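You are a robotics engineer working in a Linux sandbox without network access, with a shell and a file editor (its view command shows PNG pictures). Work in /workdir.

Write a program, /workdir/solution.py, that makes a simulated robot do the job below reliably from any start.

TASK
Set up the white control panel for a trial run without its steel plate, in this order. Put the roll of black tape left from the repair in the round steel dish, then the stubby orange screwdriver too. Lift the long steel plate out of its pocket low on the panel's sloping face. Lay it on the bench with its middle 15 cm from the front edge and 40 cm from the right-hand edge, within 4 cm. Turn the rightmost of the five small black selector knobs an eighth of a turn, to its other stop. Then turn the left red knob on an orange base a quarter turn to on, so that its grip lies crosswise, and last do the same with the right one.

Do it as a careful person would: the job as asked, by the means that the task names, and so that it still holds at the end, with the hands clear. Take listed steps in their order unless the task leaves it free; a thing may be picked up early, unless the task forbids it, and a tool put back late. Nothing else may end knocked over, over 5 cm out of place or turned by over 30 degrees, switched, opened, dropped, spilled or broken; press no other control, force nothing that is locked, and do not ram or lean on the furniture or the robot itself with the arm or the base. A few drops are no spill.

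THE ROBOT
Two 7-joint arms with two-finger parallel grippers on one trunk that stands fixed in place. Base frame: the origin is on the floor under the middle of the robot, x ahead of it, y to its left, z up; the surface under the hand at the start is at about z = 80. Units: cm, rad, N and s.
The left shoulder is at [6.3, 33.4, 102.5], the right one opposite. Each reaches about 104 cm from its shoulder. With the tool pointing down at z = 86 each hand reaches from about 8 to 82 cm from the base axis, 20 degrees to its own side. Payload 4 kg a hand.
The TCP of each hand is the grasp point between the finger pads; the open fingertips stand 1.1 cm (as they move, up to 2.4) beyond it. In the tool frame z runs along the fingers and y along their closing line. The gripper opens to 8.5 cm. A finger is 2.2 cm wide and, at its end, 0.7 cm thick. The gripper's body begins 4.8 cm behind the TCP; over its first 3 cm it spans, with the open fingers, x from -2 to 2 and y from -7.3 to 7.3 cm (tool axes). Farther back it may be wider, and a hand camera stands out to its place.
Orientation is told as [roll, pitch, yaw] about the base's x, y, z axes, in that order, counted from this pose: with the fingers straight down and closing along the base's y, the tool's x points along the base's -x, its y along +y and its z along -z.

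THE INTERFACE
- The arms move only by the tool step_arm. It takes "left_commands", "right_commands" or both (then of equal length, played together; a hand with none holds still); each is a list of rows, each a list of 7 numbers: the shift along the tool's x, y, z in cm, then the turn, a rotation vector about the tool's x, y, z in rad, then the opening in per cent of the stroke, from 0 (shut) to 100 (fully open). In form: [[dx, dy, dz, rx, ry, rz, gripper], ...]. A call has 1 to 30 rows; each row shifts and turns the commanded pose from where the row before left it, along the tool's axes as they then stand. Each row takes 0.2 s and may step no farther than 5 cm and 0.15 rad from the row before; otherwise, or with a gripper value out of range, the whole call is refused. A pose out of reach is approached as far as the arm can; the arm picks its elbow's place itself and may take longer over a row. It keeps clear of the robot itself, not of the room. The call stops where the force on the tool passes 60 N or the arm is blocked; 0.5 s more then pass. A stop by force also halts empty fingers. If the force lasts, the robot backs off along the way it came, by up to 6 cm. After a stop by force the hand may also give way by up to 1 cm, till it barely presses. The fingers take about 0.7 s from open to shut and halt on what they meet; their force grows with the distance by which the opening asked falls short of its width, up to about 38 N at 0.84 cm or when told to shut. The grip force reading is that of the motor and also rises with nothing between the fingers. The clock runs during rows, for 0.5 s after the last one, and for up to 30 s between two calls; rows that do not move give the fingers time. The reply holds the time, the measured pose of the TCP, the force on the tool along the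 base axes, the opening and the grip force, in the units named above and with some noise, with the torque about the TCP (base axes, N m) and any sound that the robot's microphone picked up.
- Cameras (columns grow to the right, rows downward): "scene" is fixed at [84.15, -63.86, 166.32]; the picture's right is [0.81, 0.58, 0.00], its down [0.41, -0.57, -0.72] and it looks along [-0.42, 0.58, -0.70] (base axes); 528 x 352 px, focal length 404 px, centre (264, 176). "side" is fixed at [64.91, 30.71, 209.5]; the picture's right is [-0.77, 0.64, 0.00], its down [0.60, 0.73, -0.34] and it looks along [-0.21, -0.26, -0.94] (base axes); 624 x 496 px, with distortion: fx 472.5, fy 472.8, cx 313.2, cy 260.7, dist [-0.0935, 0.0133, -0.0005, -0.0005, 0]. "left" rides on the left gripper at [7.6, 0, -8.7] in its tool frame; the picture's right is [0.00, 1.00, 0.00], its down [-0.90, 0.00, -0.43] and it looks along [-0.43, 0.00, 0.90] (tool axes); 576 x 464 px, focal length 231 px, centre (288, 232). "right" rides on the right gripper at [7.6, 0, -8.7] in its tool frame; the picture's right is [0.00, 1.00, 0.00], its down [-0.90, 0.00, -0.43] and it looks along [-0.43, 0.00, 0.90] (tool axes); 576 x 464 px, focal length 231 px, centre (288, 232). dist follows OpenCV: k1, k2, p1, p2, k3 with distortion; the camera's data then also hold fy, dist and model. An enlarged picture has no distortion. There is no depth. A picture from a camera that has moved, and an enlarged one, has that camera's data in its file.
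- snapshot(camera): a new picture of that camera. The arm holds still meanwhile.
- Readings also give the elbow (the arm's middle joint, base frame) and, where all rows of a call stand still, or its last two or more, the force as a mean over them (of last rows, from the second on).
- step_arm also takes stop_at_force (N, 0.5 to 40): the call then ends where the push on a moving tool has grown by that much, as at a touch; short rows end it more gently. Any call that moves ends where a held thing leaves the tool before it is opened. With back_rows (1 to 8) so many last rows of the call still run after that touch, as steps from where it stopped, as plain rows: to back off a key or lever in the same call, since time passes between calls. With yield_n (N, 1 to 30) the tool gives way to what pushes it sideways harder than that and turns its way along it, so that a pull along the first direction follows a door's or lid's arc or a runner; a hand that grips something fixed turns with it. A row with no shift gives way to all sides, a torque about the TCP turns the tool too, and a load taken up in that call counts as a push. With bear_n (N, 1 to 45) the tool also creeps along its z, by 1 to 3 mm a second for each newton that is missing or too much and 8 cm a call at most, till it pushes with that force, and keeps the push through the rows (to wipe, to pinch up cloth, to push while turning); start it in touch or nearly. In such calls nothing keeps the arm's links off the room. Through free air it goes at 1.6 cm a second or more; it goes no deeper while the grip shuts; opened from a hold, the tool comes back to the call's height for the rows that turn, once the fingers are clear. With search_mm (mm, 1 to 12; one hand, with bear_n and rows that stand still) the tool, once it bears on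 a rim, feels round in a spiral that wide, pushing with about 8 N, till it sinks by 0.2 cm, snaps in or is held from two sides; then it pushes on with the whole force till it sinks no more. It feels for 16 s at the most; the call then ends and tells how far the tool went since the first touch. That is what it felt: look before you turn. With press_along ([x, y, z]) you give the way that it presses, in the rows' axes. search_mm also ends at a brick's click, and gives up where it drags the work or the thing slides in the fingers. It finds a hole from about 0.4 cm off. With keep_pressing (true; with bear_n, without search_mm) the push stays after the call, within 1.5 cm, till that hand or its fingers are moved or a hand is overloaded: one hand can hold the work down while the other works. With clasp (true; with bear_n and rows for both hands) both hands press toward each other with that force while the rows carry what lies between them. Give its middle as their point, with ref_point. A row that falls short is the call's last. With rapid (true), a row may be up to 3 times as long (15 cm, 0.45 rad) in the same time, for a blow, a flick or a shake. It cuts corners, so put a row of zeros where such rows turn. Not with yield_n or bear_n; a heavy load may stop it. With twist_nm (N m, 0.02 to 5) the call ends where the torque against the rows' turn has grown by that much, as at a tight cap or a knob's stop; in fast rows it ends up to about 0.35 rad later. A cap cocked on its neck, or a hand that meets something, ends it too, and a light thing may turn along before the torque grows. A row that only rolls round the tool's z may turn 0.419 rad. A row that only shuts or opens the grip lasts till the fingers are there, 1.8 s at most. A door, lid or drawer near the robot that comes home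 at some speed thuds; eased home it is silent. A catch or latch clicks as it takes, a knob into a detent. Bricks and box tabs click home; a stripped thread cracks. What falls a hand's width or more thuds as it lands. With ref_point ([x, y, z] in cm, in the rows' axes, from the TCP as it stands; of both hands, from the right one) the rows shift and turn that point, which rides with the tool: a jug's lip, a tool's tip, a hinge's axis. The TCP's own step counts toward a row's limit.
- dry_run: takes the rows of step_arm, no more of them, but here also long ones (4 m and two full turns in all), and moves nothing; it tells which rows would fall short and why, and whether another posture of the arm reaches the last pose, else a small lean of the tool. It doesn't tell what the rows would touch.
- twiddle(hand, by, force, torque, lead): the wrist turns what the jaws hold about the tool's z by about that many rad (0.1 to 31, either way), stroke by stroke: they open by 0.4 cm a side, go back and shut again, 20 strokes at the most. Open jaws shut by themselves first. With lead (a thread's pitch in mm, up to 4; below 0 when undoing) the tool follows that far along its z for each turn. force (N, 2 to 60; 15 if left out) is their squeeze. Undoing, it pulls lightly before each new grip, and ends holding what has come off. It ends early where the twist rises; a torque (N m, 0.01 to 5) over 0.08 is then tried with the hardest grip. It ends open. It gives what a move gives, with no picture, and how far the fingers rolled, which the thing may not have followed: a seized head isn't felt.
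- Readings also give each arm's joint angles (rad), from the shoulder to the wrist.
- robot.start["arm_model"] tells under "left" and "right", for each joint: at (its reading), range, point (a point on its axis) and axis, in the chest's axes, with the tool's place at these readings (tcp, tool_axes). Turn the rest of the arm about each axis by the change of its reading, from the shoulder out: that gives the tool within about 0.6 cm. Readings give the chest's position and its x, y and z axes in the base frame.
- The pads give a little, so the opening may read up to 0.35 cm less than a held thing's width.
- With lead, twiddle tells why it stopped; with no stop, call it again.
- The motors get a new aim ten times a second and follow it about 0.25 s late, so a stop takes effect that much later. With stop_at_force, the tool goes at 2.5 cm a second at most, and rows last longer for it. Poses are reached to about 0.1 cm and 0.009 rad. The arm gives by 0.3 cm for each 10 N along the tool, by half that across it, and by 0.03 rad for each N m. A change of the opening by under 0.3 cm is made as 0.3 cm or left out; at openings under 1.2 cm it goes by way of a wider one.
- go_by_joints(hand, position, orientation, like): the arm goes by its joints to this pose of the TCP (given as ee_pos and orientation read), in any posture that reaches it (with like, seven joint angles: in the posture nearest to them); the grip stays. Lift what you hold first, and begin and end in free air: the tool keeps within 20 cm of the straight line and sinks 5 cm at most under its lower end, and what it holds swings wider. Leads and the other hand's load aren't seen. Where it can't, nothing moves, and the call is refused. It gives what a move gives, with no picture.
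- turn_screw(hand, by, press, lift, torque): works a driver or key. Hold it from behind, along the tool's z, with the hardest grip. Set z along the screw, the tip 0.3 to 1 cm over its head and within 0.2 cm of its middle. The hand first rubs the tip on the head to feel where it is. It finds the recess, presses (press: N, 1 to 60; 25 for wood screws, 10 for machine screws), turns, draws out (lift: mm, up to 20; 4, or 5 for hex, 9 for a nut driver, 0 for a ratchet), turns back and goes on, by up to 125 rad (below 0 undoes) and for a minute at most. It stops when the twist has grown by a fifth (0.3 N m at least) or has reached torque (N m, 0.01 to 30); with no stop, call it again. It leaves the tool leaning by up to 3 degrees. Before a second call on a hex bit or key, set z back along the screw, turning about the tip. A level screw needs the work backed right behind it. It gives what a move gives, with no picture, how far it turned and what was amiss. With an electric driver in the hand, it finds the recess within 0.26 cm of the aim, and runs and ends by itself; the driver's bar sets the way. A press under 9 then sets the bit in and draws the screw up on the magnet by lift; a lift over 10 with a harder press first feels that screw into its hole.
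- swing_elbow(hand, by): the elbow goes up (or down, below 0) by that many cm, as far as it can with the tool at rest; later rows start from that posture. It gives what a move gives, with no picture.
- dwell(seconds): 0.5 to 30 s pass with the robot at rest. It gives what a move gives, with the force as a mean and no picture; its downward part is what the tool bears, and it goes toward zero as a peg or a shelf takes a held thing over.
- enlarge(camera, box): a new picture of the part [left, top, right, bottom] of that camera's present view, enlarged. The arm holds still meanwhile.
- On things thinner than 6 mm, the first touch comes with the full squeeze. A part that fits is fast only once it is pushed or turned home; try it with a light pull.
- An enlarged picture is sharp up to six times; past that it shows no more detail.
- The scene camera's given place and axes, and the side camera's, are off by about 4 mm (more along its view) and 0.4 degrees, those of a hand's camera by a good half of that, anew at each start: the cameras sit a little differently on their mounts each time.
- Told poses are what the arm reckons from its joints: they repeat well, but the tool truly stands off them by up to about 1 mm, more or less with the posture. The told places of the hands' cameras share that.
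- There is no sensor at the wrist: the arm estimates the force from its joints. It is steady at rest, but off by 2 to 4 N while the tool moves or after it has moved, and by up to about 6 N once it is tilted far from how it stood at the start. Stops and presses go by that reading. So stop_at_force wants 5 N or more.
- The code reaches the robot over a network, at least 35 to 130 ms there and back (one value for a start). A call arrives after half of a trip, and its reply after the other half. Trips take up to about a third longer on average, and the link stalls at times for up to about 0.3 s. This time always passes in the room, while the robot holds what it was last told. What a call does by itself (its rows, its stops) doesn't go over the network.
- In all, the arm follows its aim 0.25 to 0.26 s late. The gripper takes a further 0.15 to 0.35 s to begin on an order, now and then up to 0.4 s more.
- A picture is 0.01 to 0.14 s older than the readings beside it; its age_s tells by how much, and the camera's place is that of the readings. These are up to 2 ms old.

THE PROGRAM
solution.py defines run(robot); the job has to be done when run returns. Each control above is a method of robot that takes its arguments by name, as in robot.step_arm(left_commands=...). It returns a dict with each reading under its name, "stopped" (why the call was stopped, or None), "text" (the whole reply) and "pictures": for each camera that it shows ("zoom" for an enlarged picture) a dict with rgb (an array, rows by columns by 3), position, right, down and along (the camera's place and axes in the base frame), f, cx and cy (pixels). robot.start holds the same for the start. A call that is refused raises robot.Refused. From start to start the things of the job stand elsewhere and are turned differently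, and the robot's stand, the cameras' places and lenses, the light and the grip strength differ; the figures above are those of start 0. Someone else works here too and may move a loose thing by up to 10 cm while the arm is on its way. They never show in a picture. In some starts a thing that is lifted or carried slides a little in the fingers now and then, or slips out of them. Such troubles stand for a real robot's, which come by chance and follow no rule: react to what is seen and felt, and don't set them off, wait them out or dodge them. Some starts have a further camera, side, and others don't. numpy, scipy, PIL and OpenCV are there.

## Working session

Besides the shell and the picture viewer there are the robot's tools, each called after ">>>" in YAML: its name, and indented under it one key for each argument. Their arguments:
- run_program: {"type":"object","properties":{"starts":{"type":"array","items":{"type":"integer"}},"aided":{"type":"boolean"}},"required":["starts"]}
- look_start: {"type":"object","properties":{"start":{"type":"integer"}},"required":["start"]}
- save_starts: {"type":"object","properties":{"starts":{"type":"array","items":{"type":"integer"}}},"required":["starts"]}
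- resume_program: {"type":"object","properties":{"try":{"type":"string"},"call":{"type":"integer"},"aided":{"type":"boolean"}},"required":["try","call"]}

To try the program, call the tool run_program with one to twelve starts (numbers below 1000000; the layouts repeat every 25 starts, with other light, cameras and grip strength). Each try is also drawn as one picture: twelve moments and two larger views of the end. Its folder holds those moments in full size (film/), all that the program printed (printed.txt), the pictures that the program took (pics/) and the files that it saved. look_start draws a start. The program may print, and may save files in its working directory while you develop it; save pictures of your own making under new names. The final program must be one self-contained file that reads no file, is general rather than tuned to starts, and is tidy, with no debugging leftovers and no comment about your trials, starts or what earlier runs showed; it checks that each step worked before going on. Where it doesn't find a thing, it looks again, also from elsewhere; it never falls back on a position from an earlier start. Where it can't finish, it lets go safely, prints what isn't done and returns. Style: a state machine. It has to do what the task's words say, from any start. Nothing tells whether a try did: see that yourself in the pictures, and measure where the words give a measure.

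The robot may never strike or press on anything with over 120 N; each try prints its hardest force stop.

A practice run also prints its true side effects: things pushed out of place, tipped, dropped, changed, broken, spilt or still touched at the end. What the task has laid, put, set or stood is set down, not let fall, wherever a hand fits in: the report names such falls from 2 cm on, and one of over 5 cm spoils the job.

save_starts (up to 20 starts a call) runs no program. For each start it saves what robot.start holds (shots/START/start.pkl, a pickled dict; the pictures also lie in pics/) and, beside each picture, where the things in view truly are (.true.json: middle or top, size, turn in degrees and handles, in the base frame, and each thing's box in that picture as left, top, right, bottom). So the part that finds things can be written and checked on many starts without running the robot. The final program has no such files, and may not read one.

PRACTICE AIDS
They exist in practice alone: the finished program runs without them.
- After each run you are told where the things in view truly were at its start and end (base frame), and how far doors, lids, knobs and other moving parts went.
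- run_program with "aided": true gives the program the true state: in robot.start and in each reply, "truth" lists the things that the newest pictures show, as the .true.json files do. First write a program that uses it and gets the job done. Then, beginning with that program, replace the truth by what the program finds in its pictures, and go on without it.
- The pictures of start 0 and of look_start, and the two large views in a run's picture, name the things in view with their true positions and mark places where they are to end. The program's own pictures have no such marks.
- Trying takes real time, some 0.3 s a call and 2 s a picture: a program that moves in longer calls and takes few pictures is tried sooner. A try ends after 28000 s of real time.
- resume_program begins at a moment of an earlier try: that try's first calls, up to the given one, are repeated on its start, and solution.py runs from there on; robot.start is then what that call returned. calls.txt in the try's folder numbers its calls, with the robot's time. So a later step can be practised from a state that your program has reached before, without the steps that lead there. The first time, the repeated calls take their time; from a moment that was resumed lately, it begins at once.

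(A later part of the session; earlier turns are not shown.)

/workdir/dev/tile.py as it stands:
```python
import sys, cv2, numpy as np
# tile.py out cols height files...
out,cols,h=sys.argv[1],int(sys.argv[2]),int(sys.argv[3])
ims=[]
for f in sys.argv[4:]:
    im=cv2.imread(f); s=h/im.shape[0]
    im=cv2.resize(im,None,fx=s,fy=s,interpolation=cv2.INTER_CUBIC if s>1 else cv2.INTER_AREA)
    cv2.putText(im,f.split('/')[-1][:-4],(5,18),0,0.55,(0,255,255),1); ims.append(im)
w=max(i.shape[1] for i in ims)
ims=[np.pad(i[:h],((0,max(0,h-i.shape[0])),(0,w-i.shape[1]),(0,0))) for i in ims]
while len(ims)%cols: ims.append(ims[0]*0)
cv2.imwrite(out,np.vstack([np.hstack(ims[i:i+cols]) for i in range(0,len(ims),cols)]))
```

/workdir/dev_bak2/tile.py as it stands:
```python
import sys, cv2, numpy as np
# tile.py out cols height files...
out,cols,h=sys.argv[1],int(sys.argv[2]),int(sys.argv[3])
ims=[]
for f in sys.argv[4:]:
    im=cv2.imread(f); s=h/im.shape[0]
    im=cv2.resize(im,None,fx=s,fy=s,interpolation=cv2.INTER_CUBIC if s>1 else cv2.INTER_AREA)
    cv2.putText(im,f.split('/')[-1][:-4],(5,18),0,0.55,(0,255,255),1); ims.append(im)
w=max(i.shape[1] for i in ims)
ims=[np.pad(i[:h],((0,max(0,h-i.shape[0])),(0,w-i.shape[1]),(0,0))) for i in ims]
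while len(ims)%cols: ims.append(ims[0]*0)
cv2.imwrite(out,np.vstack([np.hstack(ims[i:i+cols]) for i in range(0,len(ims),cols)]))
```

>>> run_program:
  starts: [20011,20112,20213,20314,20415,20516,20617,20718,20819,20920,21021,21122]

```text
start 20011: the program ran to its end; ended at 186 s after 126 calls; force stops 0; side effects: none; picture: runs/026_start20011/film.png
truly, at the start (base frame, cm): insulating tape middle [31.4, 27.5, 80.9], turned 95.0 degrees; steel parts dish middle [29.3, -8.5, 82.1], turned 170.0 degrees; stubby screwdriver middle [38.1, 5.0, 81.6], turned -175.0 degrees; steel armature plate middle [68.6, -0.1, 92.0], turned -90.0 degrees; bench front strip top [32.0, 27.0, 80.0], turned -90.0 degrees; fifth selector knob middle [80.0, -8.2, 105.3], turned to 0.0 degrees (shut 0.0, open 45.0); left isolator knob middle [74.0, 0.7, 100.6], turned to 0.0 degrees (shut 0.0, open 90.0); right isolator knob middle [74.1, -7.6, 100.6], turned to 0.0 degrees (shut 0.0, open 90.0); mains lead middle [51.9, 26.6, 80.5]
truly, at the end (base frame, cm): insulating tape middle [26.6, -7.7, 82.3], turned 105.0 degrees; steel parts dish middle [29.3, -8.5, 82.1], turned 170.0 degrees; stubby screwdriver middle [31.1, -8.8, 83.0], turned 108.0 degrees; steel armature plate middle [34.1, 11.2, 80.5], turned -90.0 degrees; bench front strip top [32.0, 27.0, 80.0], turned -90.0 degrees; fifth selector knob middle [80.0, -8.2, 105.3], turned to 45.0 degrees (shut 0.0, open 45.0); left isolator knob middle [74.0, 0.7, 100.5], turned to 90.0 degrees (shut 0.0, open 90.0); right isolator knob middle [74.1, -7.6, 100.6], turned to 90.0 degrees (shut 0.0, open 90.0); bolt middle [27.0, 89.0, 80.9], turned -20.0 degrees; wing nut middle [35.0, 88.5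, 81.0], turned -40.0 degrees; mains lead plug middle [53.3, 70.0, 82.5], turned -90.0 degrees; nut middle [41.0, 87.0, 80.4], turned -80.0 degrees; sponge middle [50.0, 80.0, 81.6]; bench socket knob middle [57.0, 62.5, 83.2], turned to 45.0 degrees (shut -45.0, open 45.0); mains lead middle [51.9, 26.6, 80.5]
truly, parts that move: fifth selector knob turns from 0 (shut) to 45 (open) degrees: 0 at the start, -0.2 to 45 on the way, 45 at the end; left isolator knob turns from 0 (shut) to 90 (open) degrees: 0 at the start, 0 to 90 on the way, 90 at the end; right isolator knob turns from 0 (shut) to 90 (open) degrees: 0 at the start, 0 to 90 on the way, 90 at the end; bench socket knob turns from -45 (shut) to 45 (open) degrees: 45 at the start, 45 to 45 on the way, 45 at the end; third selector knob turns from 0 (shut) to 45 (open) degrees: 0 at the start, 0 to 0 on the way, 0 at the end; fourth selector knob turns from 0 (shut) to 45 (open) degrees: 0 at the start, 0 to 0 on the way, 0 at the end; second selector knob turns from 0 (shut) to 45 (open) degrees: 0 at the start, 0 to 0 on the way, 0 at the end; first selector knob turns from 0 (shut) to 45 (open) degrees: 0 at the start, 0 to 0 on the way, 0 at the end
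   0.0 s  survey
   0.0 s  find tape
  14.3 s  pick tape
  25.2 s  put tape
  39.7 s  find tape
  42.3 s  find screwdriver
  45.1 s  pick screwdriver
  56.5 s  put screwdriver
  68.4 s  find screwdriver
  70.8 s  find panel
  86.3 s  find plate
  86.3 s  lift plate
 103.4 s  put plate
 119.5 s  find plate
 121.6 s  turn selector
 142.6 s  turn left knob
 159.0 s  turn right knob
 176.5 s  review
The job is done.

start 20112: the program ran to its end; ended at 184 s after 125 calls; force stops 0; side effects: none; picture: runs/026_start20112/film.png
truly, at the start (base frame, cm): insulating tape middle [30.2, 25.3, 80.9], turned -92.0 degrees; steel parts dish middle [33.4, -14.7, 82.1], turned 147.0 degrees; stubby screwdriver middle [42.0, 5.3, 81.6], turned -70.0 degrees; steel armature plate middle [73.6, -5.1, 92.0], turned -90.0 degrees; bench front strip top [37.0, 22.0, 80.0], turned -90.0 degrees; fifth selector knob middle [85.0, -13.2, 105.3], turned to 0.0 degrees (shut 0.0, open 45.0); left isolator knob middle [79.0, -4.3, 100.6], turned to 0.0 degrees (shut 0.0, open 90.0); right isolator knob middle [79.1, -12.6, 100.6], turned to 0.0 degrees (shut 0.0, open 90.0)
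truly, at the end (base frame, cm): insulating tape middle [36.2, -15.8, 82.3], turned -112.0 degrees; steel parts dish middle [33.4, -14.7, 82.1], turned 148.0 degrees; stubby screwdriver middle [31.6, -15.2, 83.0], turned -69.0 degrees; steel armature plate middle [38.8, 5.9, 80.5], turned -90.0 degrees; bench front strip top [37.0, 22.0, 80.0], turned -90.0 degrees; fifth selector knob middle [85.0, -13.2, 105.3], turned to 45.0 degrees (shut 0.0, open 45.0); left isolator knob middle [79.0, -4.3, 100.5], turned to 90.0 degrees (shut 0.0, open 90.0); right isolator knob middle [79.1, -12.6, 100.6], turned to 90.0 degrees (shut 0.0, open 90.0); bolt middle [32.0, 84.0, 80.9], turned -20.0 degrees; sponge middle [55.0, 75.0, 81.6]; mains lead plug middle [58.3, 65.0, 82.5], turned -90.0 degrees
truly, parts that move: fifth selector knob turns from 0 (shut) to 45 (open) degrees: 0 at the start, 0 to 45 on the way, 45 at the end; left isolator knob turns from 0 (shut) to 90 (open) degrees: 0 at the start, 0 to 90 on the way, 90 at the end; right isolator knob turns from 0 (shut) to 90 (open) degrees: 0 at the start, 0 to 90 on the way, 90 at the end; bench socket knob turns from -45 (shut) to 45 (open) degrees: 45 at the start, 45 to 45 on the way, 45 at the end; second selector knob turns from 0 (shut) to 45 (open) degrees: 0 at the start, 0 to 0 on the way, 0 at the end; third selector knob turns from 0 (shut) to 45 (open) degrees: 0 at the start, 0 to 0 on the way, 0 at the end; first selector knob turns from 0 (shut) to 45 (open) degrees: 0 at the start, 0 to 0 on the way, 0 at the end; fourth selector knob turns from 0 (shut) to 45 (open) degrees: 0 at the start, 0 to 0 on the way, 0 at the end
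   0.0 s  survey
   0.0 s  find tape
  16.2 s  pick tape
  27.2 s  put tape
  42.0 s  find tape
  44.3 s  find screwdriver
  47.2 s  pick screwdriver
  58.2 s  put screwdriver
  70.9 s  find screwdriver
  73.6 s  find panel
  89.0 s  find plate
  89.0 s  lift plate
 106.2 s  put plate
 122.0 s  find plate
 123.8 s  turn selector
 143.8 s  turn left knob
 159.6 s  turn right knob
 176.0 s  review
The job is done.

start 20213: the program ran to its end; ended at 244 s after 161 calls; force stops 0; side effects: none; picture: runs/026_start20213/film.png
truly, at the start (base frame, cm): insulating tape middle [39.7, 31.9, 80.9], turned -132.0 degrees; steel parts dish middle [26.4, -20.5, 82.1], turned 89.0 degrees; stubby screwdriver middle [32.0, 22.1, 81.6], turned 29.0 degrees; steel armature plate middle [68.6, -0.1, 92.0], turned -90.0 degrees; bench front strip top [32.0, 27.0, 80.0], turned -90.0 degrees; fifth selector knob middle [80.0, -8.2, 105.3], turned to 0.0 degrees (shut 0.0, open 45.0); left isolator knob middle [74.0, 0.7, 100.6], turned to 0.0 degrees (shut 0.0, open 90.0); right isolator knob middle [74.1, -7.6, 100.6], turned to 0.0 degrees (shut 0.0, open 90.0)
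truly, at the end (base frame, cm): insulating tape middle [24.3, -19.5, 82.3], turned -126.0 degrees; steel parts dish middle [26.5, -20.5, 82.1], turned 88.0 degrees; stubby screwdriver middle [28.5, -21.7, 83.0], turned -141.0 degrees; steel armature plate middle [33.2, 11.5, 80.5], turned -89.0 degrees; bench front strip top [32.0, 27.0, 80.0], turned -90.0 degrees; fifth selector knob middle [80.0, -8.2, 105.3], turned to 45.0 degrees (shut 0.0, open 45.0); left isolator knob middle [74.0, 0.7, 100.5], turned to 90.0 degrees (shut 0.0, open 90.0); right isolator knob middle [74.1, -7.6, 100.6], turned to 90.0 degrees (shut 0.0, open 90.0); bolt middle [27.0, 89.0, 80.9], turned -20.0 degrees; wing nut middle [35.0, 88.5, 81.0], turned -40.0 degrees; mains lead plug middle [53.3, 70.0, 82.5], turned -90.0 degrees; nut middle [41.0, 87.0, 80.4], turned -80.0 degrees; sponge middle [50.0, 80.0, 81.6]; bench socket knob middle [57.0, 62.5, 83.2], turned to 45.0 degrees (shut -45.0, open 45.0); mains lead connector middle [47.8, 39.4, 81.0], turned 0.0 degrees
truly, parts that move: fifth selector knob turns from 0 (shut) to 45 (open) degrees: 0 at the start, -0.3 to 45 on the way, 45 at the end; left isolator knob turns from 0 (shut) to 90 (open) degrees: 0 at the start, 0 to 90 on the way, 90 at the end; right isolator knob turns from 0 (shut) to 90 (open) degrees: 0 at the start, 0 to 90 on the way, 90 at the end; bench socket knob turns from -45 (shut) to 45 (open) degrees: 45 at the start, 45 to 45 on the way, 45 at the end; fuse test button slides from 0 (shut) to 4 (open) mm: -0 at the start, -0 to -0 on the way, -0 at the end; fourth selector knob turns from 0 (shut) to 45 (open) degrees: 0 at the start, 0 to 0 on the way, 0 at the end; third selector knob turns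 from 0 (shut) to 45 (open) degrees: 0 at the start, 0 to 0 on the way, 0 at the end; second selector knob turns from 0 (shut) to 45 (open) degrees: 0 at the start, 0 to 0 on the way, 0 at the end
   0.0 s  survey
   7.7 s  find tape
  20.2 s  pick tape
  31.2 s  put tape
          setback: the left hand has lost what it held
  40.8 s  find tape
  42.5 s  pick tape
          setback: the left hand has lost what it held
  58.5 s  find tape
  60.3 s  pick tape
  71.3 s  put tape
  83.5 s  find tape
  86.0 s  find screwdriver
  90.2 s  pick screwdriver
 101.3 s  put screwdriver
 116.1 s  find screwdriver
 118.4 s  find panel
 145.4 s  find plate
 145.4 s  lift plate
 162.9 s  put plate
 179.4 s  find plate
 181.3 s  turn selector
 200.7 s  turn left knob
 216.4 s  turn right knob
 235.2 s  review
The job is done.

start 20314: the program ran to its end; ended at 202 s after 136 calls; force stops 0; side effects: none; picture: runs/026_start20314/film.png
truly, at the start (base frame, cm): insulating tape middle [33.2, 7.3, 80.9], turned -26.0 degrees; steel parts dish middle [27.5, -25.7, 82.1], turned 53.0 degrees; stubby screwdriver middle [35.5, -9.6, 81.6], turned -148.0 degrees; steel armature plate middle [63.6, -15.1, 92.0], turned -90.0 degrees; bench front strip top [27.0, 12.0, 80.0], turned -90.0 degrees; fifth selector knob middle [75.0, -23.2, 105.3], turned to 0.0 degrees (shut 0.0, open 45.0); left isolator knob middle [69.0, -14.3, 100.6], turned to 0.0 degrees (shut 0.0, open 90.0); right isolator knob middle [69.1, -22.6, 100.6], turned to 0.0 degrees (shut 0.0, open 90.0); first selector knob middle [75.0, 3.6, 105.3], turned to 0.0 degrees (shut 0.0, open 45.0); mains lead middle [46.9, 11.6, 80.5]; second selector knob middle [75.0, -3.1, 105.3],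 turned to 0.0 degrees (shut 0.0, open 45.0); mains lead connector middle [42.8, 24.4, 81.0], turned 0.0 degrees; fourth selector knob middle [75.0, -16.5, 105.3], turned to 0.0 degrees (shut 0.0, open 45.0); third selector knob middle [75.0, -9.8, 105.3], turned to 0.0 degrees (shut 0.0, open 45.0); first breaker switch middle [80.2, 4.4, 109.5], turned to -0.0 degrees (shut 0.0, open 76.0); second breaker switch middle [80.2, 2.6, 109.5], turned to -0.0 degrees (shut 0.0, open 76.0)
truly, at the end (base frame, cm): insulating tape middle [29.9, -26.8, 82.3], turned -25.0 degrees; steel parts dish middle [27.5, -25.7, 82.1], turned 53.0 degrees; stubby screwdriver middle [26.3, -24.0, 83.0], turned 32.0 degrees; steel armature plate middle [28.5, -3.7, 80.5], turned -90.0 degrees; bench front strip top [27.0, 12.0, 80.0], turned -90.0 degrees; fifth selector knob middle [75.0, -23.2, 105.3], turned to 45.0 degrees (shut 0.0, open 45.0); left isolator knob middle [69.0, -14.3, 100.5], turned to 90.0 degrees (shut 0.0, open 90.0); right isolator knob middle [69.1, -22.6, 100.6], turned to 90.0 degrees (shut 0.0, open 90.0); bolt middle [22.0, 74.0, 80.9], turned -20.0 degrees; wing nut middle [30.0, 73.5, 81.0], turned -40.0 degrees; nut middle [36.0, 72.0, 80.4], turned -80.0 degrees; sponge middle [45.0, 65.0, 81.6]; mains lead plug middle [48.3, 55.0, 82.5], turned -90.0 degrees; cartridge fuse middle [51.0, 71.0, 81.1], turned 0.0 degrees; cartridge fuse middle [51.0, 74.2, 81.1], turned 0.0 degrees; duster cloth middle [27.2, 91.8, 80.1], its own corners [[15.4, 102.5, 80.1], [16.4, 80.7, 80.2], [38.4, 81.6, 80.2], [37.4, 103.3, 80.1]], 100% lying open
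truly, parts that move: fifth selector knob turns from 0 (shut) to 45 (open) degrees: 0 at the start, 0 to 45 on the way, 45 at the end; left isolator knob turns from 0 (shut) to 90 (open) degrees: 0 at the start, 0 to 90 on the way, 90 at the end; right isolator knob turns from 0 (shut) to 90 (open) degrees: 0 at the start, 0 to 90 on the way, 90 at the end; first selector knob turns from 0 (shut) to 45 (open) degrees: 0 at the start, 0 to 0 on the way, 0 at the end; second selector knob turns from 0 (shut) to 45 (open) degrees: 0 at the start, 0 to 0 on the way, 0 at the end; fourth selector knob turns from 0 (shut) to 45 (open) degrees: 0 at the start, 0 to 0 on the way, 0 at the end; third selector knob turns from 0 (shut) to 45 (open) degrees: 0 at the start, 0 to 0 on the way, 0 at the end; first breaker switch turns from 0 (shut) to 76 (open) degrees: -0 at the start, -0 to -0 on the way, -0 at the end
   0.0 s  survey
   8.3 s  find tape
  22.6 s  pick tape
  34.4 s  put tape
  48.6 s  find tape
  51.0 s  find screwdriver
  53.8 s  pick screwdriver
  65.5 s  put screwdriver
  80.9 s  find screwdriver
  83.1 s  find panel
 108.9 s  find plate
 108.9 s  lift plate
 124.8 s  put plate
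 140.5 s  find plate
 142.0 s  turn selector
 160.6 s  turn left knob
 177.3 s  turn right knob
 194.3 s  review
The job is done.

start 20415: the program ran to its end; ended at 186 s after 125 calls; force stops 0; side effects: none; picture: runs/026_start20415/film.png
truly, at the start (base frame, cm): insulating tape middle [28.4, 17.8, 80.9], turned 11.0 degrees; steel parts dish middle [35.2, -25.6, 82.1], turned -67.0 degrees; stubby screwdriver middle [39.8, -0.3, 81.6], turned -63.0 degrees; steel armature plate middle [73.6, -15.1, 92.0], turned -90.0 degrees; bench front strip top [37.0, 12.0, 80.0], turned -90.0 degrees; fifth selector knob middle [85.0, -23.2, 105.3], turned to 0.0 degrees (shut 0.0, open 45.0); left isolator knob middle [79.0, -14.3, 100.6], turned to 0.0 degrees (shut 0.0, open 90.0); right isolator knob middle [79.1, -22.6, 100.6], turned to 0.0 degrees (shut 0.0, open 90.0); mains lead middle [56.9, 11.6, 80.5]; first selector knob middle [85.0, 3.6, 105.3], turned to 0.0 degrees (shut 0.0, open 45.0); second selector knob middle [85.0, -3.1, 105.3], turned to 0.0 degrees (shut 0.0, open 45.0); third selector knob middle [85.0, -9.8, 105.3], turned to 0.0 degrees (shut 0.0, open 45.0); mains lead connector middle [52.8, 24.4, 81.0], turned 0.0 degrees
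truly, at the end (base frame, cm): insulating tape middle [32.7, -24.1, 82.3], turned -19.0 degrees; steel parts dish middle [35.2, -25.6, 82.1], turned -67.0 degrees; stubby screwdriver middle [36.2, -27.6, 83.0], turned -162.0 degrees; steel armature plate middle [38.5, -3.4, 80.5], turned -89.0 degrees; bench front strip top [37.0, 12.0, 80.0], turned -90.0 degrees; fifth selector knob middle [85.0, -23.2, 105.3], turned to 45.0 degrees (shut 0.0, open 45.0); left isolator knob middle [79.0, -14.3, 100.5], turned to 90.0 degrees (shut 0.0, open 90.0); right isolator knob middle [79.1, -22.6, 100.6], turned to 90.0 degrees (shut 0.0, open 90.0); bolt middle [32.0, 74.0, 80.9], turned -20.0 degrees; wing nut middle [40.0, 73.5, 81.0], turned -40.0 degrees; nut middle [46.0, 72.0, 80.4], turned -80.0 degrees; sponge middle [55.0, 65.0, 81.6]; duster cloth middle [37.2, 91.8, 80.1], its own corners [[25.4, 102.5, 80.1], [26.4, 80.7, 80.2], [48.3, 81.6, 80.2], [47.4, 103.3, 80.1]], 100% lying open; mains lead plug middle [58.3, 55.0, 82.5], turned -90.0 degrees
truly, parts that move: fifth selector knob turns from 0 (shut) to 45 (open) degrees: 0 at the start, -0.1 to 45 on the way, 45 at the end; left isolator knob turns from 0 (shut) to 90 (open) degrees: 0 at the start, 0 to 90 on the way, 90 at the end; right isolator knob turns from 0 (shut) to 90 (open) degrees: 0 at the start, 0 to 90 on the way, 90 at the end; first selector knob turns from 0 (shut) to 45 (open) degrees: 0 at the start, 0 to 0 on the way, 0 at the end; second selector knob turns from 0 (shut) to 45 (open) degrees: 0 at the start, 0 to 0 on the way, 0 at the end; third selector knob turns from 0 (shut) to 45 (open) degrees: 0 at the start, 0 to 0 on the way, 0 at the end; bench socket knob turns from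 -45 (shut) to 45 (open) degrees: 45 at the start, 45 to 45 on the way, 45 at the end; supply changeover knob turns from -45 (shut) to 45 (open) degrees: -45 at the start, -45 to -45 on the way, -45 at the end
   0.0 s  survey
   0.0 s  find tape
  16.3 s  pick tape
  27.2 s  put tape
  43.4 s  find tape
  45.8 s  find screwdriver
  49.5 s  pick screwdriver
  60.8 s  put screwdriver
  73.7 s  find screwdriver
  75.9 s  find panel
  90.8 s  find plate
  90.8 s  lift plate
 108.1 s  put plate
 123.2 s  find plate
 125.0 s  turn selector
 143.3 s  turn left knob
 159.4 s  turn right knob
 177.7 s  review
The job is done.

start 20516: the program ran to its end; ended at 200 s after 130 calls; force stops 0; side effects: none; picture: runs/026_start20516/film.png
truly, at the start (base frame, cm): insulating tape middle [28.1, 16.6, 80.9], turned 133.0 degrees; steel parts dish middle [26.0, -28.2, 82.1], turned -91.0 degrees; stubby screwdriver middle [37.2, 6.7, 81.6], turned 70.0 degrees; steel armature plate middle [68.6, -15.1, 92.0], turned -90.0 degrees; bench front strip top [32.0, 12.0, 80.0], turned -90.0 degrees; fifth selector knob middle [80.0, -23.2, 105.3], turned to 0.0 degrees (shut 0.0, open 45.0); left isolator knob middle [74.0, -14.3, 100.6], turned to 0.0 degrees (shut 0.0, open 90.0); right isolator knob middle [74.1, -22.6, 100.6], turned to 0.0 degrees (shut 0.0, open 90.0)
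truly, at the end (base frame, cm): insulating tape middle [23.5, -29.3, 82.3], turned 123.0 degrees; steel parts dish middle [26.0, -28.2, 82.1], turned -91.0 degrees; stubby screwdriver middle [27.2, -26.8, 83.0], turned 151.0 degrees; steel armature plate middle [33.6, -3.8, 80.5], turned -89.0 degrees; bench front strip top [32.0, 12.0, 80.0], turned -90.0 degrees; fifth selector knob middle [80.0, -23.2, 105.3], turned to 45.0 degrees (shut 0.0, open 45.0); left isolator knob middle [74.0, -14.3, 100.5], turned to 90.0 degrees (shut 0.0, open 90.0); right isolator knob middle [74.1, -22.6, 100.6], turned to 90.0 degrees (shut 0.0, open 90.0); bolt middle [27.0, 74.0, 80.9], turned -20.0 degrees; wing nut middle [35.0, 73.5, 81.0], turned -40.0 degrees; nut middle [41.0, 72.0, 80.4], turned -80.0 degrees; sponge middle [50.0, 65.0, 81.6]; mains lead plug middle [53.3, 55.0, 82.5], turned -90.0 degrees; duster cloth middle [32.2, 91.8, 80.1], its own corners [[20.4, 102.5, 80.1], [21.4, 80.7, 80.2], [43.3, 81.6, 80.2], [42.4, 103.3, 80.1]], 100% lying open; cartridge fuse middle [56.0, 71.0, 81.1], turned 0.0 degrees; cartridge fuse middle [56.0, 74.2, 81.1], turned 0.0 degrees
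truly, parts that move: fifth selector knob turns from 0 (shut) to 45 (open) degrees: 0 at the start, 0 to 45 on the way, 45 at the end; left isolator knob turns from 0 (shut) to 90 (open) degrees: 0 at the start, 0 to 90 on the way, 90 at the end; right isolator knob turns from 0 (shut) to 90 (open) degrees: 0 at the start, 0 to 90 on the way, 90 at the end; bench socket knob turns from -45 (shut) to 45 (open) degrees: 45 at the start, 45 to 45 on the way, 45 at the end; supply changeover knob turns from -45 (shut) to 45 (open) degrees: -45 at the start, -45 to -45 on the way, -45 at the end; first selector knob turns from 0 (shut) to 45 (open) degrees: 0 at the start, 0 to 0 on the way, 0 at the end; second selector knob turns from 0 (shut) to 45 (open) degrees: 0 at the start, 0 to 0 on the way, 0 at the end; third selector knob turns from 0 (shut) to 45 (open) degrees: 0 at the start, 0 to 0 on the way, 0 at the end
   0.0 s  survey
   0.0 s  find tape
  15.5 s  pick tape
  27.1 s  put tape
  43.1 s  find tape
  45.9 s  find screwdriver
  49.8 s  pick screwdriver
  60.6 s  put screwdriver
  75.0 s  find screwdriver
  77.4 s  find panel
 103.5 s  find plate
 103.5 s  lift plate
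 120.2 s  put plate
 136.1 s  find plate
 137.8 s  turn selector
 156.8 s  turn left knob
 173.4 s  turn right knob
 190.8 s  review
The job is done.

start 20617: the program ran to its end; ended at 218 s after 147 calls; force stops 0; side effects: none; picture: runs/026_start20617/film.png
truly, at the start (base frame, cm): insulating tape middle [20.6, 8.0, 80.9], turned -21.0 degrees; steel parts dish middle [26.2, -34.7, 82.1], turned 7.0 degrees; stubby screwdriver middle [32.7, 3.4, 81.6], turned 144.0 degrees; steel armature plate middle [63.6, -15.1, 92.0], turned -90.0 degrees; bench front strip top [27.0, 12.0, 80.0], turned -90.0 degrees; fifth selector knob middle [75.0, -23.2, 105.3], turned to 0.0 degrees (shut 0.0, open 45.0); left isolator knob middle [69.0, -14.3, 100.6], turned to 0.0 degrees (shut 0.0, open 90.0); right isolator knob middle [69.1, -22.6, 100.6], turned to 0.0 degrees (shut 0.0, open 90.0); first selector knob middle [75.0, 3.6, 105.3], turned to 0.0 degrees (shut 0.0, open 45.0); mains lead middle [46.9, 11.6, 80.5]; second selector knob middle [75.0, -3.1, 105.3], turned to 0.0 degrees (shut 0.0, open 45.0); mains lead connector middle [42.8, 24.4, 81.0], turned 0.0 degrees; third selector knob middle [75.0, -9.8, 105.3], turned to 0.0 degrees (shut 0.0, open 45.0); first breaker switch middle [80.2, 4.4, 109.5], turned to -0.0 degrees (shut 0.0, open 76.0); second breaker switch middle [80.2, 2.6, 109.5], turned to -0.0 degrees (shut 0.0, open 76.0); third breaker switch middle [80.2, 0.8, 109.5], turned to -0.0 degrees (shut 0.0, open 76.0)
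truly, at the end (base frame, cm): insulating tape middle [28.0, -37.1, 82.3], turned -45.0 degrees; steel parts dish middle [26.1, -34.6, 82.1], turned 8.0 degrees; stubby screwdriver middle [24.1, -33.9, 83.0], turned -111.0 degrees; steel armature plate middle [28.6, -3.8, 80.5], turned -89.0 degrees; bench front strip top [27.0, 12.0, 80.0], turned -90.0 degrees; fifth selector knob middle [75.0, -23.2, 105.3], turned to 45.0 degrees (shut 0.0, open 45.0); left isolator knob middle [69.0, -14.3, 100.5], turned to 90.0 degrees (shut 0.0, open 90.0); right isolator knob middle [69.1, -22.6, 100.6], turned to 90.0 degrees (shut 0.0, open 90.0); bolt middle [22.0, 74.0, 80.9], turned -20.0 degrees; wing nut middle [30.0, 73.5, 81.0], turned -40.0 degrees; nut middle [36.0, 72.0, 80.4], turned -80.0 degrees; sponge middle [45.0, 65.0, 81.6]; mains lead plug middle [48.3, 55.0, 82.5], turned -90.0 degrees; cartridge fuse middle [51.0, 71.0, 81.1], turned 0.0 degrees; duster cloth middle [27.2, 91.8, 80.1], its own corners [[15.4, 102.5, 80.1], [16.4, 80.7, 80.2], [38.4, 81.6, 80.2], [37.4, 103.3, 80.1]], 100% lying open; cartridge fuse middle [51.0, 74.2, 81.1], turned 0.0 degrees
truly, parts that move: fifth selector knob turns from 0 (shut) to 45 (open) degrees: 0 at the start, -0.5 to 45 on the way, 45 at the end; left isolator knob turns from 0 (shut) to 90 (open) degrees: 0 at the start, 0 to 90 on the way, 90 at the end; right isolator knob turns from 0 (shut) to 90 (open) degrees: 0 at the start, 0 to 90 on the way, 90 at the end; first selector knob turns from 0 (shut) to 45 (open) degrees: 0 at the start, 0 to 0 on the way, 0 at the end; second selector knob turns from 0 (shut) to 45 (open) degrees: 0 at the start, 0 to 0 on the way, 0 at the end; third selector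 knob turns from 0 (shut) to 45 (open) degrees: 0 at the start, 0 to 0 on the way, 0 at the end; first breaker switch turns from 0 (shut) to 76 (open) degrees: -0 at the start, -0 to -0 on the way, -0 at the end; second breaker switch turns from 0 (shut) to 76 (open) degrees: -0 at the start, -0 to -0 on the way, -0 at the end
   0.0 s  survey
   8.3 s  find tape
  23.7 s  pick tape
          setback: the fingers are 0.0 cm apart, not on the tape
  36.3 s  find tape
  38.7 s  pick tape
  50.1 s  put tape
  63.1 s  find tape
  65.8 s  find screwdriver
  69.8 s  pick screwdriver
  80.1 s  put screwdriver
  95.0 s  find screwdriver
  98.5 s  find panel
 124.3 s  find plate
 124.3 s  lift plate
 140.2 s  put plate
 155.8 s  find plate
 157.3 s  turn selector
 176.1 s  turn left knob
 192.2 s  turn right knob
 209.3 s  review
The job is done.

start 20718: the program ran to its end; ended at 191 s after 132 calls; force stops 0; side effects: none; picture: runs/026_start20718/film.png
truly, at the start (base frame, cm): insulating tape middle [30.2, 19.5, 80.9], turned 137.0 degrees; steel parts dish middle [35.6, -33.3, 82.1], turned 7.0 degrees; stubby screwdriver middle [36.6, -0.4, 81.6], turned -140.0 degrees; steel armature plate middle [68.6, -20.1, 92.0], turned -90.0 degrees; bench front strip top [32.0, 7.0, 80.0], turned -90.0 degrees; fifth selector knob middle [80.0, -28.2, 105.3], turned to 0.0 degrees (shut 0.0, open 45.0); left isolator knob middle [74.0, -19.3, 100.6], turned to 0.0 degrees (shut 0.0, open 90.0); right isolator knob middle [74.1, -27.6, 100.6], turned to 0.0 degrees (shut 0.0, open 90.0); first selector knob middle [80.0, -1.4, 105.3], turned to 0.0 degrees (shut 0.0, open 45.0); second selector knob middle [80.0, -8.1, 105.3], turned to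 0.0 degrees (shut 0.0, open 45.0); mains lead middle [51.9, 6.6, 80.5]; third selector knob middle [80.0, -14.8, 105.3], turned to 0.0 degrees (shut 0.0, open 45.0); fourth breaker switch middle [85.2, -6.0, 109.5], turned to -0.0 degrees (shut 0.0, open 76.0); mains lead connector middle [47.8, 19.4, 81.0], turned 0.0 degrees; fifth breaker switch middle [85.2, -7.8, 109.5], turned to -0.0 degrees (shut 0.0, open 76.0); sixth breaker switch middle [85.2, -9.6, 109.5], turned to -0.0 degrees (shut 0.0, open 76.0)
truly, at the end (base frame, cm): insulating tape middle [36.8, -36.1, 82.3], turned 96.0 degrees; steel parts dish middle [35.6, -33.3, 82.1], turned 7.0 degrees; stubby screwdriver middle [34.0, -32.4, 83.0], turned -125.0 degrees; steel armature plate middle [33.5, -8.2, 80.5], turned -90.0 degrees; bench front strip top [32.0, 7.0, 80.0], turned -90.0 degrees; fifth selector knob middle [80.0, -28.2, 105.3], turned to 45.0 degrees (shut 0.0, open 45.0); left isolator knob middle [74.0, -19.3, 100.5], turned to 89.9 degrees (shut 0.0, open 90.0); right isolator knob middle [74.1, -27.6, 100.6], turned to 90.0 degrees (shut 0.0, open 90.0); bolt middle [27.0, 69.0, 80.9], turned -20.0 degrees; duster cloth middle [32.2, 86.8, 80.1], its own corners [[20.4, 97.5, 80.1], [21.4, 75.7, 80.2], [43.4, 76.6, 80.2], [42.4, 98.3, 80.1]], 100% lying open; sponge middle [50.0, 60.0, 81.6]; supply changeover knob middle [76.0, -37.1, 90.5], turned to -45.0 degrees (shut -45.0, open 45.0); mains lead plug middle [53.3, 50.0, 82.5], turned -90.0 degrees; cartridge fuse middle [56.0, 66.0, 81.1], turned 0.0 degrees; mains lead middle [51.9, 6.6, 80.5]; cartridge fuse middle [56.0, 69.2, 81.1], turned 0.0 degrees
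truly, parts that move: fifth selector knob turns from 0 (shut) to 45 (open) degrees: 0 at the start, 0 to 45 on the way, 45 at the end; left isolator knob turns from 0 (shut) to 90 (open) degrees: 0 at the start, 0 to 90 on the way, 89.9 at the end; right isolator knob turns from 0 (shut) to 90 (open) degrees: 0 at the start, 0 to 90 on the way, 90 at the end; first selector knob turns from 0 (shut) to 45 (open) degrees: 0 at the start, 0 to 0 on the way, 0 at the end; second selector knob turns from 0 (shut) to 45 (open) degrees: 0 at the start, 0 to 0 on the way, 0 at the end; third selector knob turns from 0 (shut) to 45 (open) degrees: 0 at the start, 0 to 0 on the way, 0 at the end; fourth breaker switch turns from 0 (shut) to 76 (open) degrees: -0 at the start, -0 to -0 on the way, -0 at the end; fifth breaker switch turns from 0 (shut) to 76 (open) degrees: -0 at the start, -0 to -0 on the way, -0 at the end
   0.0 s  survey
   8.6 s  find tape
  17.9 s  pick tape
  28.9 s  put tape
  46.9 s  find tape
  49.4 s  find screwdriver
  53.4 s  pick screwdriver
  64.9 s  put screwdriver
  79.3 s  find screwdriver
  81.6 s  find panel
  96.1 s  find plate
  96.1 s  lift plate
 111.6 s  put plate
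 127.1 s  find plate
 129.1 s  turn selector
 148.5 s  turn left knob
 164.7 s  turn right knob
 181.6 s  review
The job is done.

start 20819: the program ran to its end; ended at 197 s after 133 calls; force stops 0; side effects: none; picture: runs/026_start20819/film.png
truly, at the start (base frame, cm): insulating tape middle [31.5, 14.9, 80.9], turned 24.0 degrees; steel parts dish middle [29.8, -21.3, 82.1], turned 53.0 degrees; stubby screwdriver middle [38.9, 1.8, 81.6], turned -67.0 degrees; steel armature plate middle [68.6, -0.1, 92.0], turned -90.0 degrees; bench front strip top [32.0, 27.0, 80.0], turned -90.0 degrees; fifth selector knob middle [80.0, -8.2, 105.3], turned to 0.0 degrees (shut 0.0, open 45.0); left isolator knob middle [74.0, 0.7, 100.6], turned to 0.0 degrees (shut 0.0, open 90.0); right isolator knob middle [74.1, -7.6, 100.6], turned to 0.0 degrees (shut 0.0, open 90.0)
truly, at the end (base frame, cm): insulating tape middle [27.3, -20.2, 82.3], turned 4.0 degrees; steel parts dish middle [29.8, -21.3, 82.1], turned 53.0 degrees; stubby screwdriver middle [30.8, -23.1, 83.0], turned -147.0 degrees; steel armature plate middle [33.5, 11.2, 80.5], turned -89.0 degrees; bench front strip top [32.0, 27.0, 80.0], turned -90.0 degrees; fifth selector knob middle [80.0, -8.2, 105.3], turned to 45.0 degrees (shut 0.0, open 45.0); left isolator knob middle [74.0, 0.7, 100.5], turned to 90.0 degrees (shut 0.0, open 90.0); right isolator knob middle [74.1, -7.6, 100.6], turned to 90.0 degrees (shut 0.0, open 90.0); bolt middle [27.0, 89.0, 80.9], turned -20.0 degrees; wing nut middle [35.0, 88.5, 81.0], turned -40.0 degrees; mains lead plug middle [53.3, 70.0, 82.5], turned -90.0 degrees; nut middle [41.0, 87.0, 80.4], turned -80.0 degrees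; sponge middle [50.0, 80.0, 81.6]; bench socket knob middle [57.0, 62.5, 83.2], turned to 45.0 degrees (shut -45.0, open 45.0); mains lead connector middle [47.8, 39.4, 81.0], turned 0.0 degrees
truly, parts that move: fifth selector knob turns from 0 (shut) to 45 (open) degrees: 0 at the start, -0.3 to 45 on the way, 45 at the end; left isolator knob turns from 0 (shut) to 90 (open) degrees: 0 at the start, 0 to 90 on the way, 90 at the end; right isolator knob turns from 0 (shut) to 90 (open) degrees: 0 at the start, 0 to 90 on the way, 90 at the end; bench socket knob turns from -45 (shut) to 45 (open) degrees: 45 at the start, 45 to 45 on the way, 45 at the end; supply changeover knob turns from -45 (shut) to 45 (open) degrees: -45 at the start, -45 to -45 on the way, -45 at the end; fourth selector knob turns from 0 (shut) to 45 (open) degrees: 0 at the start, 0 to 0 on the way, 0 at the end; third selector knob turns from 0 (shut) to 45 (open) degrees: 0 at the start, 0 to 0 on the way, 0 at the end; second selector knob turns from 0 (shut) to 45 (open) degrees: 0 at the start, 0 to 0 on the way, 0 at the end
   0.0 s  survey
   0.0 s  find tape
  14.2 s  pick tape
  24.9 s  put tape
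  39.9 s  find tape
  42.3 s  find screwdriver
  52.5 s  pick screwdriver
  63.2 s  put screwdriver
  75.2 s  find screwdriver
  77.3 s  find panel
 103.9 s  find plate
 103.9 s  lift plate
 118.9 s  put plate
 134.1 s  find plate
 135.9 s  turn selector
 155.9 s  turn left knob
 171.7 s  turn right knob
 188.5 s  review
The job is done.

start 20920: the program ran to its end; ended at 186 s after 129 calls; force stops 0; side effects: none; picture: runs/026_start20920/film.png
truly, at the start (base frame, cm): insulating tape middle [17.2, 7.7, 80.9], turned 156.0 degrees; steel parts dish middle [29.1, -27.5, 82.1], turned -18.0 degrees; stubby screwdriver middle [35.9, -0.8, 81.6], turned -153.0 degrees; steel armature plate middle [63.6, -10.1, 92.0], turned -90.0 degrees; bench front strip top [27.0, 17.0, 80.0], turned -90.0 degrees; fifth selector knob middle [75.0, -18.2, 105.3], turned to 0.0 degrees (shut 0.0, open 45.0); left isolator knob middle [69.0, -9.3, 100.6], turned to 0.0 degrees (shut 0.0, open 90.0); right isolator knob middle [69.1, -17.6, 100.6], turned to 0.0 degrees (shut 0.0, open 90.0); first selector knob middle [75.0, 8.6, 105.3], turned to 0.0 degrees (shut 0.0, open 45.0); second selector knob middle [75.0, 1.9, 105.3], turned to 0.0 degrees (shut 0.0, open 45.0); mains lead middle [46.9, 16.6, 80.5]; third selector knob middle [75.0, -4.8, 105.3], turned to 0.0 degrees (shut 0.0, open 45.0); third breaker switch middle [80.2, 5.8, 109.5], turned to -0.0 degrees (shut 0.0, open 76.0); second breaker switch middle [80.2, 7.6, 109.5], turned to -0.0 degrees (shut 0.0, open 76.0); fourth selector knob middle [75.0, -11.5, 105.3], turned to 0.0 degrees (shut 0.0, open 45.0); fourth breaker switch middle [80.2, 4.0, 109.5], turned to -0.0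 degrees (shut 0.0, open 76.0)
truly, at the end (base frame, cm): insulating tape middle [26.2, -26.9, 82.3], turned 146.0 degrees; steel parts dish middle [29.1, -27.5, 82.1], turned -18.0 degrees; stubby screwdriver middle [30.8, -28.6, 83.0], turned -141.0 degrees; steel armature plate middle [28.3, 1.0, 80.5], turned -90.0 degrees; bench front strip top [27.0, 17.0, 80.0], turned -90.0 degrees; fifth selector knob middle [75.0, -18.2, 105.3], turned to 45.0 degrees (shut 0.0, open 45.0); left isolator knob middle [69.0, -9.3, 100.5], turned to 90.0 degrees (shut 0.0, open 90.0); right isolator knob middle [69.1, -17.6, 100.6], turned to 90.0 degrees (shut 0.0, open 90.0); bolt middle [22.0, 79.0, 80.9], turned -20.0 degrees; wing nut middle [30.0, 78.5, 81.0], turned -40.0 degrees; nut middle [36.0, 77.0, 80.4], turned -80.0 degrees; sponge middle [45.0, 70.0, 81.6]; mains lead plug middle [48.3, 60.0, 82.5], turned -90.0 degrees; bench socket knob middle [52.0, 52.5, 83.2], turned to 45.0 degrees (shut -45.0, open 45.0); cartridge fuse middle [51.0, 76.0, 81.1], turned 0.0 degrees; cartridge fuse middle [51.0, 79.2, 81.1], turned 0.0 degrees
truly, parts that move: fifth selector knob turns from 0 (shut) to 45 (open) degrees: 0 at the start, 0 to 45 on the way, 45 at the end; left isolator knob turns from 0 (shut) to 90 (open) degrees: 0 at the start, 0 to 90 on the way, 90 at the end; right isolator knob turns from 0 (shut) to 90 (open) degrees: 0 at the start, 0 to 90 on the way, 90 at the end; first selector knob turns from 0 (shut) to 45 (open) degrees: 0 at the start, 0 to 0 on the way, 0 at the end; second selector knob turns from 0 (shut) to 45 (open) degrees: 0 at the start, 0 to 0 on the way, 0 at the end; third selector knob turns from 0 (shut) to 45 (open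) degrees: 0 at the start, 0 to 0 on the way, 0 at the end; third breaker switch turns from 0 (shut) to 76 (open) degrees: -0 at the start, -0 to -0 on the way, -0 at the end; second breaker switch turns from 0 (shut) to 76 (open) degrees: -0 at the start, -0 to -0 on the way, -0 at the end
   0.0 s  survey
   0.0 s  find tape
  12.7 s  pick tape
  23.5 s  put tape
  37.3 s  find tape
  39.7 s  find screwdriver
  42.9 s  pick screwdriver
  52.9 s  put screwdriver
  64.8 s  find screwdriver
  67.1 s  find panel
  94.7 s  find plate
  94.7 s  lift plate
 110.3 s  put plate
 125.7 s  find plate
 127.5 s  turn selector
 145.5 s  turn left knob
 161.2 s  turn right knob
 178.0 s  review
The job is done.

start 21021: the program ran to its end; ended at 224 s after 155 calls; force stops 0; side effects: none; picture: runs/026_start21021/film.png
truly, at the start (base frame, cm): insulating tape middle [27.2, 19.2, 80.9], turned 76.0 degrees; steel parts dish middle [42.4, -21.5, 82.1], turned 11.0 degrees; stubby screwdriver middle [46.0, 8.4, 81.6], turned 58.0 degrees; steel armature plate middle [73.6, -5.1, 92.0], turned -90.0 degrees; bench front strip top [37.0, 22.0, 80.0], turned -90.0 degrees; fifth selector knob middle [85.0, -13.2, 105.3], turned to 0.0 degrees (shut 0.0, open 45.0); left isolator knob middle [79.0, -4.3, 100.6], turned to 0.0 degrees (shut 0.0, open 90.0); right isolator knob middle [79.1, -12.6, 100.6], turned to 0.0 degrees (shut 0.0, open 90.0)
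truly, at the end (base frame, cm): insulating tape middle [39.9, -20.1, 82.3], turned 51.0 degrees; steel parts dish middle [42.4, -21.5, 82.1], turned 12.0 degrees; stubby screwdriver middle [44.1, -22.4, 82.3], turned 97.0 degrees; steel armature plate middle [39.2, 6.2, 80.5], turned -90.0 degrees; bench front strip top [37.0, 22.0, 80.0], turned -90.0 degrees; fifth selector knob middle [85.0, -13.2, 105.3], turned to 45.0 degrees (shut 0.0, open 45.0); left isolator knob middle [79.0, -4.3, 100.5], turned to 90.0 degrees (shut 0.0, open 90.0); right isolator knob middle [79.1, -12.6, 100.6], turned to 90.0 degrees (shut 0.0, open 90.0); bolt middle [32.0, 84.0, 80.9], turned -20.0 degrees; wing nut middle [40.0, 83.5, 81.0], turned -40.0 degrees; nut middle [46.0, 82.0, 80.4], turned -80.0 degrees; sponge middle [55.0, 75.0, 81.6]; mains lead plug middle [58.3, 65.0, 82.5], turned -90.0 degrees
truly, parts that move: fifth selector knob turns from 0 (shut) to 45 (open) degrees: 0 at the start, 0 to 45 on the way, 45 at the end; left isolator knob turns from 0 (shut) to 90 (open) degrees: 0 at the start, 0 to 90 on the way, 90 at the end; right isolator knob turns from 0 (shut) to 90 (open) degrees: 0 at the start, 0 to 90 on the way, 90 at the end; first selector knob turns from 0 (shut) to 45 (open) degrees: 0 at the start, 0 to 0 on the way, 0 at the end; second selector knob turns from 0 (shut) to 45 (open) degrees: 0 at the start, 0 to 0 on the way, 0 at the end; third selector knob turns from 0 (shut) to 45 (open) degrees: 0 at the start, 0 to 0 on the way, 0 at the end; bench socket knob turns from -45 (shut) to 45 (open) degrees: 45 at the start, 45 to 45 on the way, 45 at the end; fourth selector knob turns from 0 (shut) to 45 (open) degrees: 0 at the start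, 0 to 0 on the way, 0 at the end
   0.0 s  survey
   0.0 s  find tape
  14.6 s  pick tape
  25.3 s  put tape
          setback: the right hand has lost what it held
  33.0 s  find tape
  34.2 s  pick tape
  44.9 s  put tape
  60.4 s  find tape
  62.8 s  find screwdriver
  65.8 s  pick screwdriver
  78.0 s  put screwdriver
          setback: the right hand has lost what it held
  85.4 s  find screwdriver
  87.1 s  pick screwdriver
  98.2 s  put screwdriver
 110.1 s  find screwdriver
 112.2 s  find panel
 126.5 s  find plate
 126.5 s  lift plate
 141.9 s  put plate
 158.1 s  find plate
 160.7 s  turn selector
 180.1 s  turn left knob
 197.1 s  turn right knob
 213.8 s  review
The job is done.

start 21122: the program ran to its end; ended at 214 s after 146 calls; force stops 0; side effects: none; picture: runs/026_start21122/film.png
truly, at the start (base frame, cm): insulating tape middle [23.3, 10.1, 80.9], turned 170.0 degrees; steel parts dish middle [25.1, -23.1, 82.1], turned -132.0 degrees; stubby screwdriver middle [30.7, -1.4, 81.6], turned 164.0 degrees; steel armature plate middle [63.6, -10.1, 92.0], turned -90.0 degrees; bench front strip top [27.0, 17.0, 80.0], turned -90.0 degrees; fifth selector knob middle [75.0, -18.2, 105.3], turned to 0.0 degrees (shut 0.0, open 45.0); left isolator knob middle [69.0, -9.3, 100.6], turned to 0.0 degrees (shut 0.0, open 90.0); right isolator knob middle [69.1, -17.6, 100.6], turned to 0.0 degrees (shut 0.0, open 90.0); second selector knob middle [75.0, 1.9, 105.3], turned to 0.0 degrees (shut 0.0, open 45.0); first selector knob middle [75.0, 8.6, 105.3], turned to 0.0 degrees (shut 0.0, open 45.0); third selector knob middle [75.0, -4.8, 105.3], turned to 0.0 degrees (shut 0.0, open 45.0); fourth selector knob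 middle [75.0, -11.5, 105.3], turned to 0.0 degrees (shut 0.0, open 45.0)
truly, at the end (base frame, cm): insulating tape middle [28.1, -23.1, 82.3], turned 165.0 degrees; steel parts dish middle [25.1, -23.1, 82.1], turned -132.0 degrees; stubby screwdriver middle [23.3, -23.4, 83.0], turned 61.0 degrees; steel armature plate middle [28.9, 1.1, 80.5], turned -89.0 degrees; bench front strip top [27.0, 17.0, 80.0], turned -90.0 degrees; fifth selector knob middle [75.0, -18.2, 105.3], turned to 45.0 degrees (shut 0.0, open 45.0); left isolator knob middle [69.0, -9.3, 100.5], turned to 90.0 degrees (shut 0.0, open 90.0); right isolator knob middle [69.1, -17.6, 100.6], turned to 90.0 degrees (shut 0.0, open 90.0); bolt middle [22.0, 79.0, 80.9], turned -20.0 degrees; wing nut middle [30.0, 78.5, 81.0], turned -40.0 degrees; nut middle [36.0, 77.0, 80.4], turned -80.0 degrees; sponge middle [45.0, 70.0, 81.6]; mains lead plug middle [48.3, 60.0, 82.5], turned -90.0 degrees; bench socket knob middle [52.0, 52.5, 83.2], turned to 45.0 degrees (shut -45.0, open 45.0); cartridge fuse middle [51.0, 76.0, 81.1], turned 0.0 degrees; cartridge fuse middle [51.0, 79.2, 81.1], turned 0.0 degrees
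truly, parts that move: fifth selector knob turns from 0 (shut) to 45 (open) degrees: 0 at the start, 0 to 45 on the way, 45 at the end; left isolator knob turns from 0 (shut) to 90 (open) degrees: 0 at the start, 0 to 90 on the way, 90 at the end; right isolator knob turns from 0 (shut) to 90 (open) degrees: 0 at the start, 0 to 90 on the way, 90 at the end; second selector knob turns from 0 (shut) to 45 (open) degrees: 0 at the start, 0 to 0 on the way, 0 at the end; first selector knob turns from 0 (shut) to 45 (open) degrees: 0 at the start, 0 to 0 on the way, 0 at the end; third selector knob turns from 0 (shut) to 45 (open) degrees: 0 at the start, 0 to 0 on the way, 0 at the end; fourth selector knob turns from 0 (shut) to 45 (open) degrees: 0 at the start, 0 to 0 on the way, 0 at the end; supply changeover knob turns from -45 (shut) to 45 (open) degrees: -45 at the start, -45 to -45 on the way, -45 at the end
   0.0 s  survey
   0.0 s  find tape
  13.5 s  pick tape
          setback: the left hand has lost what it held
  29.1 s  find tape
  30.5 s  pick tape
  41.9 s  put tape
  55.8 s  find tape
  58.3 s  find screwdriver
  61.1 s  pick screwdriver
  71.2 s  put screwdriver
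  89.7 s  find screwdriver
  92.0 s  find panel
 120.0 s  find plate
 120.0 s  lift plate
 136.3 s  put plate
 152.2 s  find plate
 153.7 s  turn selector
 171.6 s  turn left knob
 187.9 s  turn right knob
 205.0 s  review
The job is done.
```

```bash
cd /workdir && ls runs/026_start21021/pics/*.png | xargs -n1 basename | tr '\n' ' '; ls runs/026_start21021/film; P=runs/026_start21021/pics; python3 dev/tile.py /tmp/a.png 3 464 $(ls $P/*right.png | sed -n '9,13p') $(ls $P/*right.png | tail -1)
```

```text
000_left.png 000_right.png 000_scene.png 000_side.png 001_right.png 002_left.png 009_right.png 012_right.png 027_right.png 030_right.png 040_right.png 050_right.png 053_right.png 057_right.png 072_right.png 075_right.png 084_right.png 093_right.png 097_right.png 101_right.png 104_right.png 108_right.png 111_right.png 133_right.png 138_zoom.png 150_zoom.png 153_zoom.png 163_zoom.png 166_zoom.png 176_zoom.png 181_right.png 184_right.png 00_0s.png
01_21s.png
02_33s.png
03_52s.png
04_70s.png
05_87s.png
06_102s.png
07_119s.png
08_142s.png
09_171s.png
10_192s.png
11_224s.png
```

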